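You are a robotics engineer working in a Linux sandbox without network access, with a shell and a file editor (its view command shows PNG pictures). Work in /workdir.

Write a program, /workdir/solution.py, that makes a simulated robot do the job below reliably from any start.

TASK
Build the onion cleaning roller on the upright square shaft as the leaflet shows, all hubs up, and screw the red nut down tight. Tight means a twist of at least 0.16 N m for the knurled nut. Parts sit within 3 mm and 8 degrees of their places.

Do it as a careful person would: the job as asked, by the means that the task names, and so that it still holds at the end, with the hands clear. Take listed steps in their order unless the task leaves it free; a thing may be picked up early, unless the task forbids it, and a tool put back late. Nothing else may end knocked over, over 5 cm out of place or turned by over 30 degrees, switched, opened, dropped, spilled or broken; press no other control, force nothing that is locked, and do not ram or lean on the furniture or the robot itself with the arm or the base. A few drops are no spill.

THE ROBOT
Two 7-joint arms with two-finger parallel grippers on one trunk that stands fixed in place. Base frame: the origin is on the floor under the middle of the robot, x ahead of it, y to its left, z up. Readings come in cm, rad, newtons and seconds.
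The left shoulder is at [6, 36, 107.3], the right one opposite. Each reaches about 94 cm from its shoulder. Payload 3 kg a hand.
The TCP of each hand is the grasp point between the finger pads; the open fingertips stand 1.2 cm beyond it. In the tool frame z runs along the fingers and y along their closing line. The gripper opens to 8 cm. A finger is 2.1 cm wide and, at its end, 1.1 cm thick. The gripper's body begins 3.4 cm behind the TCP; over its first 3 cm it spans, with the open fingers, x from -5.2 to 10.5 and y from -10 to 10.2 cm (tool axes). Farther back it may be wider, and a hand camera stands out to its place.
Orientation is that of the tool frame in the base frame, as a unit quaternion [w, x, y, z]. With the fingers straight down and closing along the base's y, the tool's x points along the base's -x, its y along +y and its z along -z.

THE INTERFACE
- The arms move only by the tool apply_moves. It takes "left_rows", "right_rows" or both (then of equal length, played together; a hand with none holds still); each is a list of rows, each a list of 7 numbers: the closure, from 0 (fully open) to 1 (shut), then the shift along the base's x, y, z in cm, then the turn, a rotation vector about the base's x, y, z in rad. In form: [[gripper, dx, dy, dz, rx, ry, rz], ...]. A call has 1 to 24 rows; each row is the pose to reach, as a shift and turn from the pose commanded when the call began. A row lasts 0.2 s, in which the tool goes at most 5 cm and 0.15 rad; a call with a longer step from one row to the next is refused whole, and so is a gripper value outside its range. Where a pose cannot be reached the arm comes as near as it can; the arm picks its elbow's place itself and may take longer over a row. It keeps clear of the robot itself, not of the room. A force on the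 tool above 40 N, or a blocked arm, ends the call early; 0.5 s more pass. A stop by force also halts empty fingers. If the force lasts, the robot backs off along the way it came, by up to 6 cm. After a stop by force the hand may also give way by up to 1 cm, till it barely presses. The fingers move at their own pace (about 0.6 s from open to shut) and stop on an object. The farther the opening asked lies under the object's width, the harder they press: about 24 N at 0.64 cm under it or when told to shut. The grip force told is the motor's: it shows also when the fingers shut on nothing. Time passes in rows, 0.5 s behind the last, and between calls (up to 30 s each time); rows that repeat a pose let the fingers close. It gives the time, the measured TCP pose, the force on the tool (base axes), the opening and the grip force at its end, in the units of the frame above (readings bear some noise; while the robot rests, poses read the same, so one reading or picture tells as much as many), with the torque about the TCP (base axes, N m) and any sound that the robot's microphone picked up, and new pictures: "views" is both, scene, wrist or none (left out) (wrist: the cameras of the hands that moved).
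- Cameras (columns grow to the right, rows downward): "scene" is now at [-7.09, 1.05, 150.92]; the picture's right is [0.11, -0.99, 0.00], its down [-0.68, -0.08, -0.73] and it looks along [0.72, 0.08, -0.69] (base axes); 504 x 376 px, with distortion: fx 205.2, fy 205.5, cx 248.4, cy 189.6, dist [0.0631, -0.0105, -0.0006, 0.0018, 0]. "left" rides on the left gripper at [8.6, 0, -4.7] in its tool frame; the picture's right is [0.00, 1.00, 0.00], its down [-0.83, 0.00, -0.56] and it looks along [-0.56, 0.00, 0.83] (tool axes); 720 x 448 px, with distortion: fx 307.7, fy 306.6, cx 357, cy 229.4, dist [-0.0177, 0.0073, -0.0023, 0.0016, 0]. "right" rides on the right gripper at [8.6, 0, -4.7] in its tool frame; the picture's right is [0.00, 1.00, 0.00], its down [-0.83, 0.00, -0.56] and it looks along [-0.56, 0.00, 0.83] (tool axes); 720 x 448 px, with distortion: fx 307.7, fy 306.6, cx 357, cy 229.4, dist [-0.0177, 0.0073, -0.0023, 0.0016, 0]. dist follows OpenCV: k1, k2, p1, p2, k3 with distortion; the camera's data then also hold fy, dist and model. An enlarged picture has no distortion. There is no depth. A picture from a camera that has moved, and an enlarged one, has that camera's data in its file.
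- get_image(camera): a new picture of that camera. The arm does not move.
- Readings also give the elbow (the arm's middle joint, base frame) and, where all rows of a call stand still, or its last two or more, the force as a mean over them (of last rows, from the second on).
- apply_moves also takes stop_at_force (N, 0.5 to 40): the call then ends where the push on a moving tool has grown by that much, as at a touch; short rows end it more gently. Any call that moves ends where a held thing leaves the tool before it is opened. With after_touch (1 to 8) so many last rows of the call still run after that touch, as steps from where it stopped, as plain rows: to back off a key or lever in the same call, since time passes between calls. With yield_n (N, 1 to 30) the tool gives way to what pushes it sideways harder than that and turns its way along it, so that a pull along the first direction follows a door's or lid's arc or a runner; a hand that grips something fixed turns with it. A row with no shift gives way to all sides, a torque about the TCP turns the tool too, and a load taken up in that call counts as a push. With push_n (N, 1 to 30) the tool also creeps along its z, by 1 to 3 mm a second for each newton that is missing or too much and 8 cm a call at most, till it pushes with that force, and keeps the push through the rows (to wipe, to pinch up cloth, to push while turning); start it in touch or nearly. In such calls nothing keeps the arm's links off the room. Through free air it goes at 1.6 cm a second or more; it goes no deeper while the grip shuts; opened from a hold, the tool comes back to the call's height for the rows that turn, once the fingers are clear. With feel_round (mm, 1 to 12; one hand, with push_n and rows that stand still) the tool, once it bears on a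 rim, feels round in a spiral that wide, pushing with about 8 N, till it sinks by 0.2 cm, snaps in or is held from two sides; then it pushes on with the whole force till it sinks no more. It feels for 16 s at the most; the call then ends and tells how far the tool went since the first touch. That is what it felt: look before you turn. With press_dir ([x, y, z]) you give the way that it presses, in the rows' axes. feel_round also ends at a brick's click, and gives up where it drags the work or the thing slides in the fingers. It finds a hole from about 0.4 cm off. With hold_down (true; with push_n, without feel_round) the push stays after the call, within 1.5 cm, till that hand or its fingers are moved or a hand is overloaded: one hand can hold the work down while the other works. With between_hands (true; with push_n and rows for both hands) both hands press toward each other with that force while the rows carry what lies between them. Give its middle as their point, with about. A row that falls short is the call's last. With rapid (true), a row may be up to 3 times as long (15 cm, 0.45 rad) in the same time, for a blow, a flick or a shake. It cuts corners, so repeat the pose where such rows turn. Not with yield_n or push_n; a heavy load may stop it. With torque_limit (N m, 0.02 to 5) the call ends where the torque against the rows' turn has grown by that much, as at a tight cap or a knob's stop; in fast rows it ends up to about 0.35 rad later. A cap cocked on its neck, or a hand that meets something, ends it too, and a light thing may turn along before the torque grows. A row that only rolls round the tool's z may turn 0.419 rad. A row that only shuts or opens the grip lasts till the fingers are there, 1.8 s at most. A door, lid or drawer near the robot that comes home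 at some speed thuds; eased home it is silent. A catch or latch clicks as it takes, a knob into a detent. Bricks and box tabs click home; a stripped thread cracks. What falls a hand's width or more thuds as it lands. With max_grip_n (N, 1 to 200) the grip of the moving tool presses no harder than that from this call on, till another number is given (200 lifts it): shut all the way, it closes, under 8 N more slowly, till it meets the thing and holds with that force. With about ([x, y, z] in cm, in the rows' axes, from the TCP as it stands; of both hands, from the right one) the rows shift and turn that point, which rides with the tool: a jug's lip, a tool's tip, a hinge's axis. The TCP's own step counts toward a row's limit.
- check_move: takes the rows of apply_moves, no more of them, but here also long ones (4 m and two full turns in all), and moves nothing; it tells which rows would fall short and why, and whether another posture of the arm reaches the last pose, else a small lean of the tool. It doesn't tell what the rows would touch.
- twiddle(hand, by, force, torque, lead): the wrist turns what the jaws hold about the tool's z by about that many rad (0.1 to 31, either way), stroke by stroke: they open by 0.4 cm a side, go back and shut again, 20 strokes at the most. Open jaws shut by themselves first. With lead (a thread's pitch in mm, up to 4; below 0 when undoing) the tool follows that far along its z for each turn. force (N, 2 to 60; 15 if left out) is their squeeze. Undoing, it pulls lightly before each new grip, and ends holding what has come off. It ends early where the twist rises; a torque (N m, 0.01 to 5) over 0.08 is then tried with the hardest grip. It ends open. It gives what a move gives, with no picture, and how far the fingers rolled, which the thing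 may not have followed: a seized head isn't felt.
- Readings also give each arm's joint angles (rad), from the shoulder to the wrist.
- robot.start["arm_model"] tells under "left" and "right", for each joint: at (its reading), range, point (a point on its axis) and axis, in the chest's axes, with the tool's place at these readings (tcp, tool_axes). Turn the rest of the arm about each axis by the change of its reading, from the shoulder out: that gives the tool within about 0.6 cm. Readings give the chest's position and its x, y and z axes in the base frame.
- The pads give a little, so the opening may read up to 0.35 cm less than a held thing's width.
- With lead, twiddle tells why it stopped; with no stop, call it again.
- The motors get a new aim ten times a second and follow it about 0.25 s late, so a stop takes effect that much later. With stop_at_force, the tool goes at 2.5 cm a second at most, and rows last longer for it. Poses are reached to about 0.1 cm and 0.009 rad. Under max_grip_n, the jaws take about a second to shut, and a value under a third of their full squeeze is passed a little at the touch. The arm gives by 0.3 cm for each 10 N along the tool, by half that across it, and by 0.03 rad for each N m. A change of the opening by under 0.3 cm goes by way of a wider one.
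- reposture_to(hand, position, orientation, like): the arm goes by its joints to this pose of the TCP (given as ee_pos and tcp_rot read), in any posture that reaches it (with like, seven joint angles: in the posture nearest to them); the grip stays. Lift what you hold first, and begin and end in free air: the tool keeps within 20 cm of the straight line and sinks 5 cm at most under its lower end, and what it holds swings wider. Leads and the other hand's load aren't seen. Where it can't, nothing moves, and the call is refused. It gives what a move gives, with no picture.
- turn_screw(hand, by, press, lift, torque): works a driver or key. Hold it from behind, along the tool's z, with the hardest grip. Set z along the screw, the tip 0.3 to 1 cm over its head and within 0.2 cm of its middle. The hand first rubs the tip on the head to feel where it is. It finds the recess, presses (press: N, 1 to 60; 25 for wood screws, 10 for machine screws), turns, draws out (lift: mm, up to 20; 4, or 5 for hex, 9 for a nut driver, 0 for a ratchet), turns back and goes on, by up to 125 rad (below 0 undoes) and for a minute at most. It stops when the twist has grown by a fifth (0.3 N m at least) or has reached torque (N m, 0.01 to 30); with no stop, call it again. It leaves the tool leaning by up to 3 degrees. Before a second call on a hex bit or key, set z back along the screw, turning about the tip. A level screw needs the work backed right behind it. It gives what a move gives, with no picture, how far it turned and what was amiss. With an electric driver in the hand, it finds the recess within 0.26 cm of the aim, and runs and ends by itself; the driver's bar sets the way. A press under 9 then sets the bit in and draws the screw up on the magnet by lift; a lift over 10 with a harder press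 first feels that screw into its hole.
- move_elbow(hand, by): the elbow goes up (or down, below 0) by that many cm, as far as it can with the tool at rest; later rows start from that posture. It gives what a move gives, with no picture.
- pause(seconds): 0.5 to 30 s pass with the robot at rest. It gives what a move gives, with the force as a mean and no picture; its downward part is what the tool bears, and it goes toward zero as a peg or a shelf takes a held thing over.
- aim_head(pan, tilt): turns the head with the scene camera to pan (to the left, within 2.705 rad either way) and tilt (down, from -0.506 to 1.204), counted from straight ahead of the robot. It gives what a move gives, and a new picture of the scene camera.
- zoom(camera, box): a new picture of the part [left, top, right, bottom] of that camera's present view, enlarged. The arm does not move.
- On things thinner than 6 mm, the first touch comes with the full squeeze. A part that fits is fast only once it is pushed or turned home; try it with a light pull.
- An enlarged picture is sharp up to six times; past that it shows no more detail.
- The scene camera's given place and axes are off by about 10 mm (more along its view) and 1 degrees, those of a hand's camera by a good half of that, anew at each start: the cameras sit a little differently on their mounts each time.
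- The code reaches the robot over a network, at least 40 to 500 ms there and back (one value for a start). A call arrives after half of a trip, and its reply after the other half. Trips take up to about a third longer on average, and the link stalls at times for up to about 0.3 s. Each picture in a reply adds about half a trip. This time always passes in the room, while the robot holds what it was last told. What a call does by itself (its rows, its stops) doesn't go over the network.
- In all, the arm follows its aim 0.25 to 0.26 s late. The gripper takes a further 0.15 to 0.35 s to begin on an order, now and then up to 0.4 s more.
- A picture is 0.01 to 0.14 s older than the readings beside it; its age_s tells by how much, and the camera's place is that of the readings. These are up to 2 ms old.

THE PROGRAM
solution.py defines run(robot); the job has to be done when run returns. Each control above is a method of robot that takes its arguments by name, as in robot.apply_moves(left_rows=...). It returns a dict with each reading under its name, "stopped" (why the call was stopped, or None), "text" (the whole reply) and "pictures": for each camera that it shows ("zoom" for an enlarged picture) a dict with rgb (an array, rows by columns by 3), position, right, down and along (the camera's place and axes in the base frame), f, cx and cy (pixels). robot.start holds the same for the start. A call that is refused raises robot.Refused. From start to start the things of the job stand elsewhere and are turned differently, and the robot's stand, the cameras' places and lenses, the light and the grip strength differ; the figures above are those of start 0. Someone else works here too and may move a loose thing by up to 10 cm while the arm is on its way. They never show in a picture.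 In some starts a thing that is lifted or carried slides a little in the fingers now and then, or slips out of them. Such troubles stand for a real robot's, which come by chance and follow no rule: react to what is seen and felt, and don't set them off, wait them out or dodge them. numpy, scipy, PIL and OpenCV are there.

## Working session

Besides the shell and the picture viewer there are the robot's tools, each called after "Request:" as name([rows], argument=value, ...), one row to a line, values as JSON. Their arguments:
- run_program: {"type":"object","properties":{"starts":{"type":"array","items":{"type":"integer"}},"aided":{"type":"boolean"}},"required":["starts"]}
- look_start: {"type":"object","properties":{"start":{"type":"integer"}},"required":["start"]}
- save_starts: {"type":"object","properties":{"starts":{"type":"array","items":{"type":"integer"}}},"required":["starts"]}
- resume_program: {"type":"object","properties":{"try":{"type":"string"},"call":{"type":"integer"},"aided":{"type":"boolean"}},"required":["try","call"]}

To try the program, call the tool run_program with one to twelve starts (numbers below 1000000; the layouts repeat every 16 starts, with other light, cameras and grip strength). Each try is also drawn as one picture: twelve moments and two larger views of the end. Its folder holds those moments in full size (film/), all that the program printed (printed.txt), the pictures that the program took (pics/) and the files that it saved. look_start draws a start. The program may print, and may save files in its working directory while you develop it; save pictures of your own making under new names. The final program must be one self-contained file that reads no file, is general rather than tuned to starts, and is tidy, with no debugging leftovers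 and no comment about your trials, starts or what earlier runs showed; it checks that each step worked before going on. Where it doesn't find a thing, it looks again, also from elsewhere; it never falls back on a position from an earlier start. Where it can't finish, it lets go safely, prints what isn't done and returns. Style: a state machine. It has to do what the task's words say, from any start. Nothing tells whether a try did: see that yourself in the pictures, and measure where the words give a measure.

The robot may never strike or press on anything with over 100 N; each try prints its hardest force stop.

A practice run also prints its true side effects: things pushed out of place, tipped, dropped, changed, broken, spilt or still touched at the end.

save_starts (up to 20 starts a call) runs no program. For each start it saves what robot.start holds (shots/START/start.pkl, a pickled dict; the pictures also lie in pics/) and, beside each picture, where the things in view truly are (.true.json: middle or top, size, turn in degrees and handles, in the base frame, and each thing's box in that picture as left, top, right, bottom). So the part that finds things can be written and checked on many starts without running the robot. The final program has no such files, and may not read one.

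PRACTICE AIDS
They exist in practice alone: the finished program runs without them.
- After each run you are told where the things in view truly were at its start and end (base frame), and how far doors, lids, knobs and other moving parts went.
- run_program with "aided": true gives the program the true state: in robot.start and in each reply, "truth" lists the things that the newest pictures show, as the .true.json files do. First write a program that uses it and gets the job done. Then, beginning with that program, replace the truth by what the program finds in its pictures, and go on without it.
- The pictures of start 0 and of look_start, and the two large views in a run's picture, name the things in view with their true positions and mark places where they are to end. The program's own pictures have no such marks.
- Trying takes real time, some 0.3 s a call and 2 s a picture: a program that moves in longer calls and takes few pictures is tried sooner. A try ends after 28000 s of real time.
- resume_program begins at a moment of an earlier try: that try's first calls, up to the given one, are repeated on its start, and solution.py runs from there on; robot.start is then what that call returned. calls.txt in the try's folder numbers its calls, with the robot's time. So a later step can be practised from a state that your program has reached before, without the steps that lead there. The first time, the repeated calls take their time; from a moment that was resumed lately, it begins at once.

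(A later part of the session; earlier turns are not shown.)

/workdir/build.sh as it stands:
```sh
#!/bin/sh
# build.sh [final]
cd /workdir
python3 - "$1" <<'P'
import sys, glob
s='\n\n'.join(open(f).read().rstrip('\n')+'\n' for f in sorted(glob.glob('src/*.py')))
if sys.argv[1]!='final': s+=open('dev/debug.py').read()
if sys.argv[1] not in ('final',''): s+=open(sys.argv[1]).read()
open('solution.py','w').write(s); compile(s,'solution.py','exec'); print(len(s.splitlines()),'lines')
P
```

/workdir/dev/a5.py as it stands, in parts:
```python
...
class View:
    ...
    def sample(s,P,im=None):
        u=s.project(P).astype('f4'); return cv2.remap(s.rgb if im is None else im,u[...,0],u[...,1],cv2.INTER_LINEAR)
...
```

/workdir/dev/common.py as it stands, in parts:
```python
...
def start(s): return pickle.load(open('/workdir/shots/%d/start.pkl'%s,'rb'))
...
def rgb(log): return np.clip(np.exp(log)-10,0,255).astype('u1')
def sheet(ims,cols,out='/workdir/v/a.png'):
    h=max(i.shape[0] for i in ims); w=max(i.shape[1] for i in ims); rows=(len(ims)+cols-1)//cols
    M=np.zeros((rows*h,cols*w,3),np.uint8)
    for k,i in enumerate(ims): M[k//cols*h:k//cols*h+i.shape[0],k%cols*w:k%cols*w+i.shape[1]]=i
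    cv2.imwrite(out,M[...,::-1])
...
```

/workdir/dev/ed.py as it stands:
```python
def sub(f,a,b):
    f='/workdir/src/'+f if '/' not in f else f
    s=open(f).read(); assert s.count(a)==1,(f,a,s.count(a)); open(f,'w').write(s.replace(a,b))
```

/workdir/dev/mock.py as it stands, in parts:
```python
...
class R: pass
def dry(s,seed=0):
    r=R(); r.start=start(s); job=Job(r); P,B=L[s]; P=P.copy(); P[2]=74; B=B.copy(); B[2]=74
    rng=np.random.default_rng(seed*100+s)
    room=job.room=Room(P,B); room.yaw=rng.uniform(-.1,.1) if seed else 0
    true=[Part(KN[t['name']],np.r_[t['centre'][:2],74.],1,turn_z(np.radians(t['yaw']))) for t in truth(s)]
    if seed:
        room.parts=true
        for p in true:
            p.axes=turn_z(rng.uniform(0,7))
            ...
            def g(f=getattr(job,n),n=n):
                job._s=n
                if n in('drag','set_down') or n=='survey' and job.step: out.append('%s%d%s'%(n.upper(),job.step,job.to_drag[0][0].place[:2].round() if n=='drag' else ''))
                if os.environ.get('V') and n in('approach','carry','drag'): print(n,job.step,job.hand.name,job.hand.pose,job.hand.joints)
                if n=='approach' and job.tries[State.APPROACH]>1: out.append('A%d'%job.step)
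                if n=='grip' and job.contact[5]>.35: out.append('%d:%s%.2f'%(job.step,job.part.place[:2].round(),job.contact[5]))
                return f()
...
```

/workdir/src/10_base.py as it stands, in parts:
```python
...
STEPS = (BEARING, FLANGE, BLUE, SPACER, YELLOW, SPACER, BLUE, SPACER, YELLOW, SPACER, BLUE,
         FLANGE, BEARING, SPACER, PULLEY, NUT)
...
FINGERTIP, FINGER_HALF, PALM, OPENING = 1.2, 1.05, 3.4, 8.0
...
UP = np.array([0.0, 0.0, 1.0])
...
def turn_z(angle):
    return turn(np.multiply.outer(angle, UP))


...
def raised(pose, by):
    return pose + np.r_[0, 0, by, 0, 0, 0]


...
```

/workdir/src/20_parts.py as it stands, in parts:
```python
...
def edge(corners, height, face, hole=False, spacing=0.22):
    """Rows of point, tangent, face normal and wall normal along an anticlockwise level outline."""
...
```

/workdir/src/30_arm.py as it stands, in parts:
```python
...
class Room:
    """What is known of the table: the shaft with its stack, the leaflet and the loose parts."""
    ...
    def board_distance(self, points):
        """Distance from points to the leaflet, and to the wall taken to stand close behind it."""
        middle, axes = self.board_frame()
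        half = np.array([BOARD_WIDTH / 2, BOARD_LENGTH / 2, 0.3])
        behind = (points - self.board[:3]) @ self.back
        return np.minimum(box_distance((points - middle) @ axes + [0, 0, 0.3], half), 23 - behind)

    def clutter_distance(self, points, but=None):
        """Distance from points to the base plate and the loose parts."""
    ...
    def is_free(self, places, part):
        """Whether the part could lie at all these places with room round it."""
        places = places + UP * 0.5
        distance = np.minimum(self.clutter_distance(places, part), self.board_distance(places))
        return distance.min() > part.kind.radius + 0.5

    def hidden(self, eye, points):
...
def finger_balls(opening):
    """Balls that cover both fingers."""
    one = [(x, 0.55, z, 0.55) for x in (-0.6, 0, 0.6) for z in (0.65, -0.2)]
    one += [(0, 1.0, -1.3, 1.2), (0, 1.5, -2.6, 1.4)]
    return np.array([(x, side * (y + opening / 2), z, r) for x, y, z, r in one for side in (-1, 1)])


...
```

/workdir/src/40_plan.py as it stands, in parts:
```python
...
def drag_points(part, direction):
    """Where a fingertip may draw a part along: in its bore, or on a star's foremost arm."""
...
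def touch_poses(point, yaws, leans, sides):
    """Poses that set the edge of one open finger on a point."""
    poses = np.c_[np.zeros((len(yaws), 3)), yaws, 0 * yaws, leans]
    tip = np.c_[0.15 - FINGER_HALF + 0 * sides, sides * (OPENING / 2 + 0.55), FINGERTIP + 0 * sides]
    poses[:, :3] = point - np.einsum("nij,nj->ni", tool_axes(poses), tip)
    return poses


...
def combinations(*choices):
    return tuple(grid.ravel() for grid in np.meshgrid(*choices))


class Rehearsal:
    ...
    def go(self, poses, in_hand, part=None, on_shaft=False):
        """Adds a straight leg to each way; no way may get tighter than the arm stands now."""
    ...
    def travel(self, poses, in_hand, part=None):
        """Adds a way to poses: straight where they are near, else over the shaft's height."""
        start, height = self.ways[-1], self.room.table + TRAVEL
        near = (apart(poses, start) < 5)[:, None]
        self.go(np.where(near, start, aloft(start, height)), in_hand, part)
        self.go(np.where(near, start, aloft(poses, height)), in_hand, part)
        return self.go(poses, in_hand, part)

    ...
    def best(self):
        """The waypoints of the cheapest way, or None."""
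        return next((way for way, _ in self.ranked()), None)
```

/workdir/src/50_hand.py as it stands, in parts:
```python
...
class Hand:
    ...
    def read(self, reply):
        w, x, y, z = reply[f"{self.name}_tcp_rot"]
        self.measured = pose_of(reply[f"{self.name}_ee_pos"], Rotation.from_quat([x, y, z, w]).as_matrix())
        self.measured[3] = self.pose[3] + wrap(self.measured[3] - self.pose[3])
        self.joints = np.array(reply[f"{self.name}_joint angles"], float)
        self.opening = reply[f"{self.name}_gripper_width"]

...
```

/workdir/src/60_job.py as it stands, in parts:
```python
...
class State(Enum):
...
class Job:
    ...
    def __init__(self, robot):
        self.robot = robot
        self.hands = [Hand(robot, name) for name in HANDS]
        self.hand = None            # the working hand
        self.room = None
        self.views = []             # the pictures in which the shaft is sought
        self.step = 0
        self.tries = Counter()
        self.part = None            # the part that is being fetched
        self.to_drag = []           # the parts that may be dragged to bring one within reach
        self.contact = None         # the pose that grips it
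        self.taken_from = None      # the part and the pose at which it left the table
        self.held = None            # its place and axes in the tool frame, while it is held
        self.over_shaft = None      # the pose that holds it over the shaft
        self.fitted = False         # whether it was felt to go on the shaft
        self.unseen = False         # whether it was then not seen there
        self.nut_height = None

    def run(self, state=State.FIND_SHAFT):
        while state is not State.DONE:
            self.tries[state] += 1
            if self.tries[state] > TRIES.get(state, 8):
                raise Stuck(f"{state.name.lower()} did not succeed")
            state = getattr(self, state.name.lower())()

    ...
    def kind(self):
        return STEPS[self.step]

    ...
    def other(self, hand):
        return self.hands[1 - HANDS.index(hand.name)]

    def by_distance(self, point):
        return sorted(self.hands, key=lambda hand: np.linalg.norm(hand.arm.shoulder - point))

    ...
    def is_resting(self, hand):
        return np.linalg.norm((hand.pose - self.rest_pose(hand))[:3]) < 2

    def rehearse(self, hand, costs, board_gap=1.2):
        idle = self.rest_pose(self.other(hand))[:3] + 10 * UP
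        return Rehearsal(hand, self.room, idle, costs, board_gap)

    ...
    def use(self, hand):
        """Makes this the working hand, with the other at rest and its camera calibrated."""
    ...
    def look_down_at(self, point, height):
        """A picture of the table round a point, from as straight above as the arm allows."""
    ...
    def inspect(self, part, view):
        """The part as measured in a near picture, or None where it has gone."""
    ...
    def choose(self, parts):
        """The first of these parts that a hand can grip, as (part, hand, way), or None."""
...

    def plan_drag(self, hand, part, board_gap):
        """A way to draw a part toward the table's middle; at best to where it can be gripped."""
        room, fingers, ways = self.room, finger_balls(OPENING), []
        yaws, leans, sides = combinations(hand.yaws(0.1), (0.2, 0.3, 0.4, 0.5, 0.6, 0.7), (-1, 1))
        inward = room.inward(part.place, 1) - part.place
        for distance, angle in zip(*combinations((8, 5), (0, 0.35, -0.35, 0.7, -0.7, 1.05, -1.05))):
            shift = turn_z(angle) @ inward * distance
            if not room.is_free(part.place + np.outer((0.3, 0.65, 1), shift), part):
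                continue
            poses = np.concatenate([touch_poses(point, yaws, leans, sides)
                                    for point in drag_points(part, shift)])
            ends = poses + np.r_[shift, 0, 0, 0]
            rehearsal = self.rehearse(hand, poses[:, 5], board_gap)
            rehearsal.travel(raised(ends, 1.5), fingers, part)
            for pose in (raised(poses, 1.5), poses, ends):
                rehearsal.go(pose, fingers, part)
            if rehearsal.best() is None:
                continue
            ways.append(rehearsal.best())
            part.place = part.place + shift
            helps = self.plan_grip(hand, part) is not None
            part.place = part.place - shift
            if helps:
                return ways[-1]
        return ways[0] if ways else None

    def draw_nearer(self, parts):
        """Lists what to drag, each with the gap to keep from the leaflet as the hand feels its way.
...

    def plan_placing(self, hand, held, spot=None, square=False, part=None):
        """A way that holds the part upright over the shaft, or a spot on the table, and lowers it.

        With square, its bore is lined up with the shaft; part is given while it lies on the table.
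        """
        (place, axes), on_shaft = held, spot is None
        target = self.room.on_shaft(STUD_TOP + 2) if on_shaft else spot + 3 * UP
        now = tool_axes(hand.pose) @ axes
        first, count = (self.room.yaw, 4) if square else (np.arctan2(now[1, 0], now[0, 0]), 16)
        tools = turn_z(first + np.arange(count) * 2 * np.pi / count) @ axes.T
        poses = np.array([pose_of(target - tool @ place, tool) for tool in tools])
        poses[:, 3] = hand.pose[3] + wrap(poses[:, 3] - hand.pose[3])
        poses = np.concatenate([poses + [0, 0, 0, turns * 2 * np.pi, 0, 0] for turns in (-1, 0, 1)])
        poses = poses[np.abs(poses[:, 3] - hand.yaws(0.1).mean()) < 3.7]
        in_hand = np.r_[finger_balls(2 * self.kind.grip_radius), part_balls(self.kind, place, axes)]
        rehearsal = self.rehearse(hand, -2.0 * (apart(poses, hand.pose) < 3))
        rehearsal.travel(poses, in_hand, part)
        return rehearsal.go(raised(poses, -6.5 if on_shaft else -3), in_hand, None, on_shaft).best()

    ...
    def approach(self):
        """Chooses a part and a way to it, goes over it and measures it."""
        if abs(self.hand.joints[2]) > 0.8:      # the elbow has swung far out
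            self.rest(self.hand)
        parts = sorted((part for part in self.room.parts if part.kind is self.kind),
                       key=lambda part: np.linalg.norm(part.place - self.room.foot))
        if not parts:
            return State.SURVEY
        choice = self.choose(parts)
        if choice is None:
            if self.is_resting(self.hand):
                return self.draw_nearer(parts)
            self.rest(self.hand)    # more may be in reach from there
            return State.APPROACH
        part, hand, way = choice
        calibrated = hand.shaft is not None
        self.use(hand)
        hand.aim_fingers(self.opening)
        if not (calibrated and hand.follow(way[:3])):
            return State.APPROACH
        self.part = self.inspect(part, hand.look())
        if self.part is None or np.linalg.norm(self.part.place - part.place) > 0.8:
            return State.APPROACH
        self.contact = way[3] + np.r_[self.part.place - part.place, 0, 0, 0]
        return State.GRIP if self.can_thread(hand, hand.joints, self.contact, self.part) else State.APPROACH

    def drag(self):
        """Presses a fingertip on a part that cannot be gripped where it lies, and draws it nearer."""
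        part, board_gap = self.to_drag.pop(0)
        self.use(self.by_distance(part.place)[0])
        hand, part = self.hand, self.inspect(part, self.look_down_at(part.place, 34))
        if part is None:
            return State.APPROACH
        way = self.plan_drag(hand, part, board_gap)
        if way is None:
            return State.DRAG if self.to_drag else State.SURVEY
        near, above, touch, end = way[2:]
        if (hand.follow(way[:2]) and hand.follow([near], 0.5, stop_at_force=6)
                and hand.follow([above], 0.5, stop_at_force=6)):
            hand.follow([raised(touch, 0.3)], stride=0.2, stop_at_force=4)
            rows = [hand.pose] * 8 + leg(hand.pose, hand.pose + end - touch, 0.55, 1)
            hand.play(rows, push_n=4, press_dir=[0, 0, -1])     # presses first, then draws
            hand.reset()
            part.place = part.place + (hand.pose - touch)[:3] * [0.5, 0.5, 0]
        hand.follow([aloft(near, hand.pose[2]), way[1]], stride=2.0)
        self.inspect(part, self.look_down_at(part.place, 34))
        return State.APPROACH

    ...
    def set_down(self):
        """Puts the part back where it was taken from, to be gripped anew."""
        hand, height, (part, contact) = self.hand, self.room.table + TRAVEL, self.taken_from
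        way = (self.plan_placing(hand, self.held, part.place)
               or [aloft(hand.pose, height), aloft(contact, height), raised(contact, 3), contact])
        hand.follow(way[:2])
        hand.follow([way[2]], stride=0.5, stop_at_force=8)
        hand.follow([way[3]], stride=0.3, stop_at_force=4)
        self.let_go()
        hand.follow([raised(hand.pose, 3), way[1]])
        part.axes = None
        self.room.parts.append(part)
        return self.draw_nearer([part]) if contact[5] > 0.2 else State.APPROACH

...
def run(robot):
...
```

View /workdir/runs/019_start31/film.png

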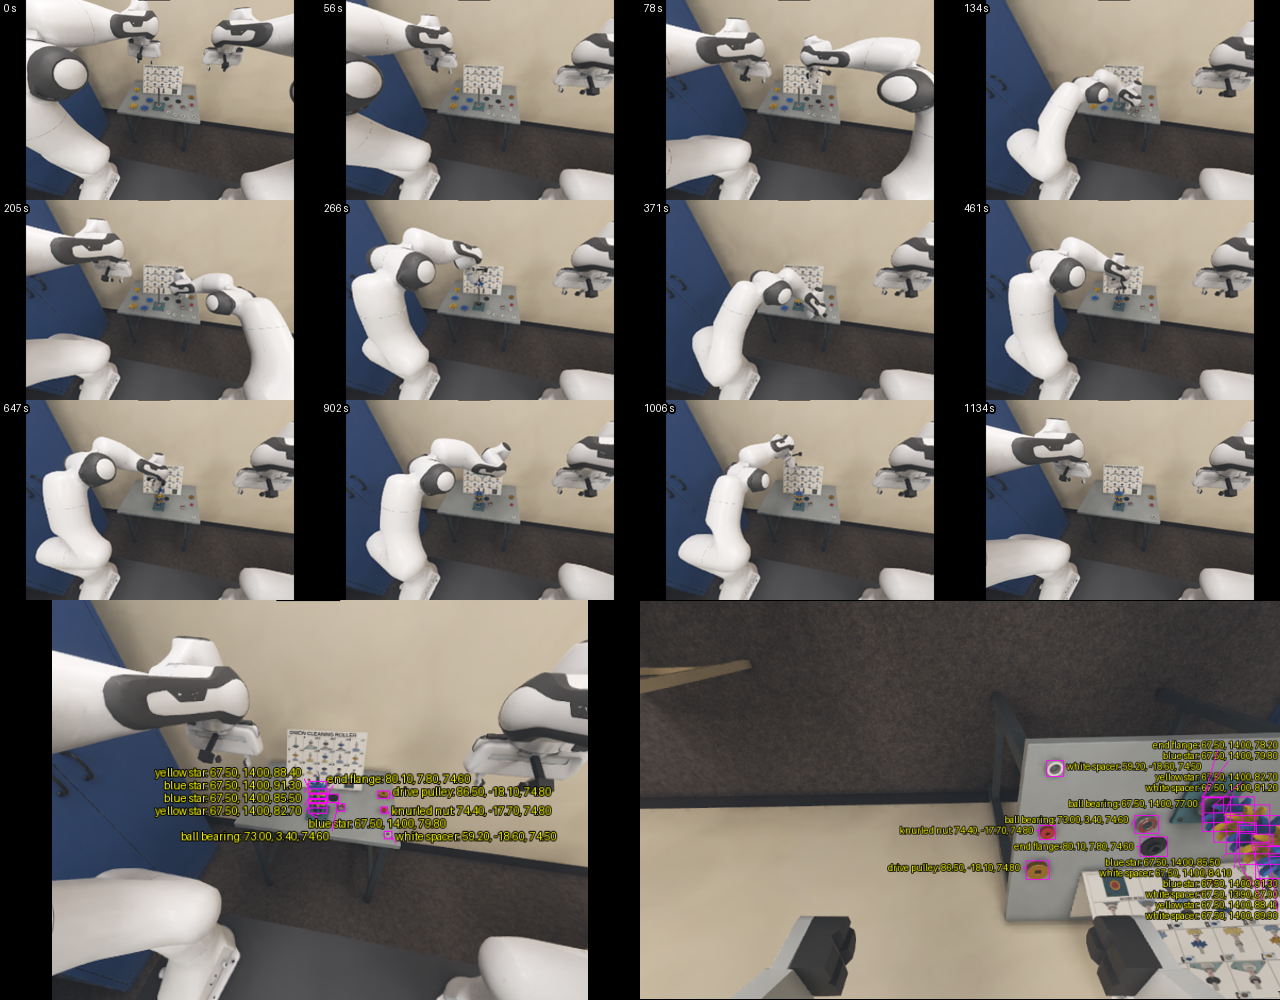

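```bash
cd /workdir; PYTHONPATH=dev python3 - <<'E'
from ed import sub
s=open('src/60_job.py').read()
a=s.index('    def plan_drag'); b=s.index('    def plan_placing')
s=s[:a]+'''    def ease(self, part, places):
        """How good these places are for a part: near an arm, and clear of what hems it in."""
        room = self.room
        reach = np.min([np.linalg.norm(places - hand.arm.shoulder, axis=1) for hand in self.hands], 0)
        ease = (np.minimum((room.board[:3] - places) @ room.back, 12)
                + np.minimum(np.linalg.norm(places - room.foot, axis=1), 20) - np.maximum(reach - 84, 0))
        if part.kind is not self.kind:      # it only lies in the way
            ease += np.minimum(np.linalg.norm(places - self.part.place, axis=1), 24)
        return ease

    def plan_drag(self, hand, part, board_gap):
        """A way to draw a part to an easier place; at best to where it can be gripped."""
        room, fingers, ways = self.room, finger_balls(OPENING), []
        yaws, leans, sides = combinations(hand.yaws(0.1), (0.2, 0.3, 0.4, 0.5, 0.6, 0.7), (-1, 1))
        angles, distances = combinations(np.arange(18) * np.pi / 9, (8, 5))
        shifts = turn_z(angles) @ room.back * distances[:, None]
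        gains = self.ease(part, part.place + shifts) - self.ease(part, part.place[None])
        for shift in shifts[np.argsort(-gains)[:np.sum(gains > 1)]]:
            if not room.is_free(part.place + np.outer((0.3, 0.65, 1), shift), part):
                continue
            poses = np.concatenate([touch_poses(point, yaws, leans, sides)
                                    for point in drag_points(part, shift)])
            ends = poses + np.r_[shift, 0, 0, 0]
            rehearsal = self.rehearse(hand, poses[:, 5], board_gap)
            rehearsal.travel(raised(ends, 1.5), fingers, part)
            for pose in (raised(poses, 1.5), poses, ends):
                rehearsal.go(pose, fingers, part)
            if rehearsal.best() is None:
                continue
            ways.append(rehearsal.best())
            part.place = part.place + shift
            helps = part.kind is not self.kind or self.choose([part]) is not None
            part.place = part.place - shift
            if helps:
                return ways[-1]
        return ways[0] if ways else None

    def list_drags(self, part):
        """Lists the drags that may free a part, each as (part, hand, gap to keep from the leaflet).

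        The part itself comes first, then its nearest neighbours, then a tighter way to the part.
        """
        def distance(other):
            return np.linalg.norm(other.place - part.place)

        hands = [hand for hand in self.by_distance(part.place)
                 if np.linalg.norm(hand.arm.shoulder - part.place) < 99]
        near = sorted((other for other in self.room.parts if 0 < distance(other) < 20), key=distance)
        self.part = part
        self.to_drag = ([(part, hand, 0.3) for hand in hands]
                        + [(other, self.by_distance(other.place)[0], 0.3) for other in near[:2]]
                        + [(part, hand, -0.6) for hand in hands])
        return State.DRAG if self.to_drag else State.SURVEY

'''+s[b:]
open('src/60_job.py','w').write(s)
sub('60_job.py','''        if not parts:
            return State.SURVEY
        choice = self.choose(parts)
        if choice is None:
            if self.is_resting(self.hand):
                return self.draw_nearer(parts)
''','''        if not parts:
            return State.SURVEY
        # The growing stack would shut the nearest part in, so the others wait till dragging fails.
        choice = self.choose(parts if self.tries[State.DRAG] > 3 else parts[:1])
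        if choice is None:
            if self.is_resting(self.hand):
                return self.list_drags(parts[0])
''')
sub('60_job.py','self.draw_nearer([part]) if','self.list_drags(part) if')
sub('60_job.py','''        """Presses a fingertip on a part that cannot be gripped where it lies, and draws it nearer."""
        part, board_gap = self.to_drag.pop(0)
        self.use(self.by_distance(part.place)[0])
        hand, part = self.hand, self.inspect(part, self.look_down_at(part.place, 34))
''','''        """Presses a fingertip on a part that is out of reach or in the way, and draws it along."""
        part, hand, board_gap = self.to_drag.pop(0)
        self.use(hand)
        part = self.inspect(part, self.look_down_at(part.place, 34))
''')
sub('60_job.py','''        self.to_drag = []           # the parts that may be dragged to bring one within reach''','''        self.to_drag = []           # the drags that may bring it within reach''')
sub('30_arm.py','''        """Whether the part could lie at all these places with room round it."""
        places = places + UP * 0.5
        distance = np.minimum(self.clutter_distance(places, part), self.board_distance(places))
        return distance.min() > part.kind.radius + 0.5
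''','''        """Whether the part could lie at all these places, with room round it and no nearer an edge."""
        spans = np.abs((np.r_[[part.place], places] - self.middle) @ turn_z(self.board[3]))[:, :2]
        places = places + UP * 0.5
        distance = np.minimum(self.clutter_distance(places, part), self.board_distance(places))
        return distance.min() > part.kind.radius + 0.5 and np.all(spans <= np.maximum(spans[0], (15, 30)))
''')
sub('dev/mock.py','''job.to_drag[0][0].place[:2].round()''','''str(job.to_drag[0][0].place[:2].round())+job.to_drag[0][1].name[0]''')
sub('dev/mock.py','''def dry(s,seed=0):''','''def dry(s,seed=0,step=None,x=0,y=0):''')
sub('dev/mock.py','''    try: job.run(State.SURVEY); res='ok\'''','''    if step is not None:
        for k in STEPS[:step]: true.remove(min((t for t in true if t.kind is k),key=lambda t:np.linalg.norm(t.place-P)))
        t=min((t for t in true if t.kind is STEPS[step]),key=lambda t:np.linalg.norm(t.place-P)); t.place=np.r_[x,y,74.]
        true[:]=[u for u in true if u is t or np.linalg.norm(u.place-t.place)>u.kind.radius+t.kind.radius and u.kind is not t.kind]
        job.step=step; room.stack=job.seat; room.stack_radius=max([2.9]+[k.radius for k in STEPS[:step]]); out.append('%d@%d,%d'%(step,x,y))
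        def check(): return State.DONE
        job.check=check
    try: job.run(State.SURVEY); res='ok\'''')
E
./build.sh; cd dev; (timeout 560 python3 mock.py 15:0:11:80:8 14 8 > /tmp/m1.txt 2>&1 & timeout 560 python3 mock.py 0:0:12:78:4 0:0:13:80:9 0:0:14:78:-3 0:0:10:77:8 0:0:15:81:4 0:0:13:60:4 0:0:13:68:-4 > /tmp/m2.txt 2>&1; wait); cat /tmp/m1.txt /tmp/m2.txt | cut -c1-500
```

```text
1605 lines
15 0 ok 26 [2.53 0.15] 11@80,8 SURVEY11 A11 DRAG11[80.  8.]l DRAG11[80.  8.]r by[-5.9 -5.5] A11
14 0 **STUCK 4 drag did not succeed** 383 [0.67 0.02] U 2:[ 78. -14.]0.60 A4 DRAG4[ 90. -11.]r DRAG4[ 92. -25.]r by[-2.1 -4.5] A4 A4 DRAG4[ 90. -11.]r DRAG4[ 90. -30.]r DRAG4[ 81. -29.]r DRAG4[ 90. -11.]r SURVEY4 A4 A4 DRAG4[ 90. -11.]r DRAG4[ 90. -30.]r DRAG4[ 81. -29.]r DRAG4[ 90. -11.]r SURVEY4 A4 A4 DRAG4[ 90. -11.]r DRAG4[ 90. -30.]r DRAG4[ 81. -29.]r DRAG4[ 90. -11.]r SURVEY4 A4 A4 DRAG4[ 90. -11.]r DRAG4[ 90. -30.]r DRAG4[ 81. -29.]r DRAG4[ 90. -11.]r SURVEY4 A4 U A4
8 0 ok 52 [2.22 0.17] U A8 DRAG8[94. 31.]l by[-8.   0.2] A8 U 14:[ 90. -26.]0.45 U
0 0 **STUCK 12 drag did not succeed** 223 [9.  0.2] 12@78,4 SURVEY12 A12 DRAG12[78.  4.]l DRAG12[78.  4.]r DRAG12[78.  4.]l DRAG12[78.  4.]r SURVEY12 U A12 A12 DRAG12[78.  4.]l DRAG12[78.  4.]r DRAG12[78.  4.]l DRAG12[78.  4.]r U SURVEY12 U A12 A12 DRAG12[78.  4.]l DRAG12[78.  4.]r DRAG12[78.  4.]l DRAG12[78.  4.]r SURVEY12 A12 U A12 DRAG12[78.  4.]l DRAG12[78.  4.]r U DRAG12[78.  4.]l DRAG12[78.  4.]r SURVEY12 A12 U A12 DRAG12[78.  4.]l DRAG12[78.  4.]r
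0 0 ok 13 [1.27 0.11] 13@80,9 SURVEY13 A13 DRAG13[80.  9.]l by[-4.2  6.8] A13 13:[76. 16.]0.45
0 0 ok 12 [3.56 0.21] 14@78,-3 SURVEY14 A14 DRAG14[78. -3.]r by[-3.8 -7. ] A14
0 0 ok 16 [0.56 0.25] 10@77,8 SURVEY10 A10 DRAG10[77.  8.]l by[2.4 4.4] A10 A10 10:[79. 12.]0.75
```

```bash
cd /workdir/dev; cat /tmp/m2.txt | tail -2 | cut -c1-300; cat > t31.py <<'E'
from common import *
L=pickle.load(open('/workdir/dev/layouts.pkl','rb'))
ims=[]
for s in (3,14,15,8):
    st=start(s); v=View(st['pictures']['scene']); P,B=L[s]; B=B.copy(); B[2]=74; P=P.copy(); P[2]=74
    room=Room(P,B); back=room.back; side=np.cross(back,UP)
    g=np.stack(np.meshgrid(np.arange(40,-30,-.2),np.arange(-50,50,.2),indexing='ij'),-1)
    pts=room.middle+g[...,:1]*back+g[...,1:]*side
    im=np.clip(rgb(v.sample(pts))*1.3,0,255).astype('u1')
    for d,w,col in ((15,30,(255,0,0)),(19,33,(0,255,0))):
        cv2.rectangle(im,(int((50-w)*5),int((40-d)*5)),(int((50+w)*5),int((40+d)*5)),col,1)
    ims.append(im)
sheet(ims,2)
E
python3 t31.py
```

```text
0 0 ok 12 [3.56 0.21] 14@78,-3 SURVEY14 A14 DRAG14[78. -3.]r by[-3.8 -7. ] A14
0 0 ok 16 [0.56 0.25] 10@77,8 SURVEY10 A10 DRAG10[77.  8.]l by[2.4 4.4] A10 A10 10:[79. 12.]0.75
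```

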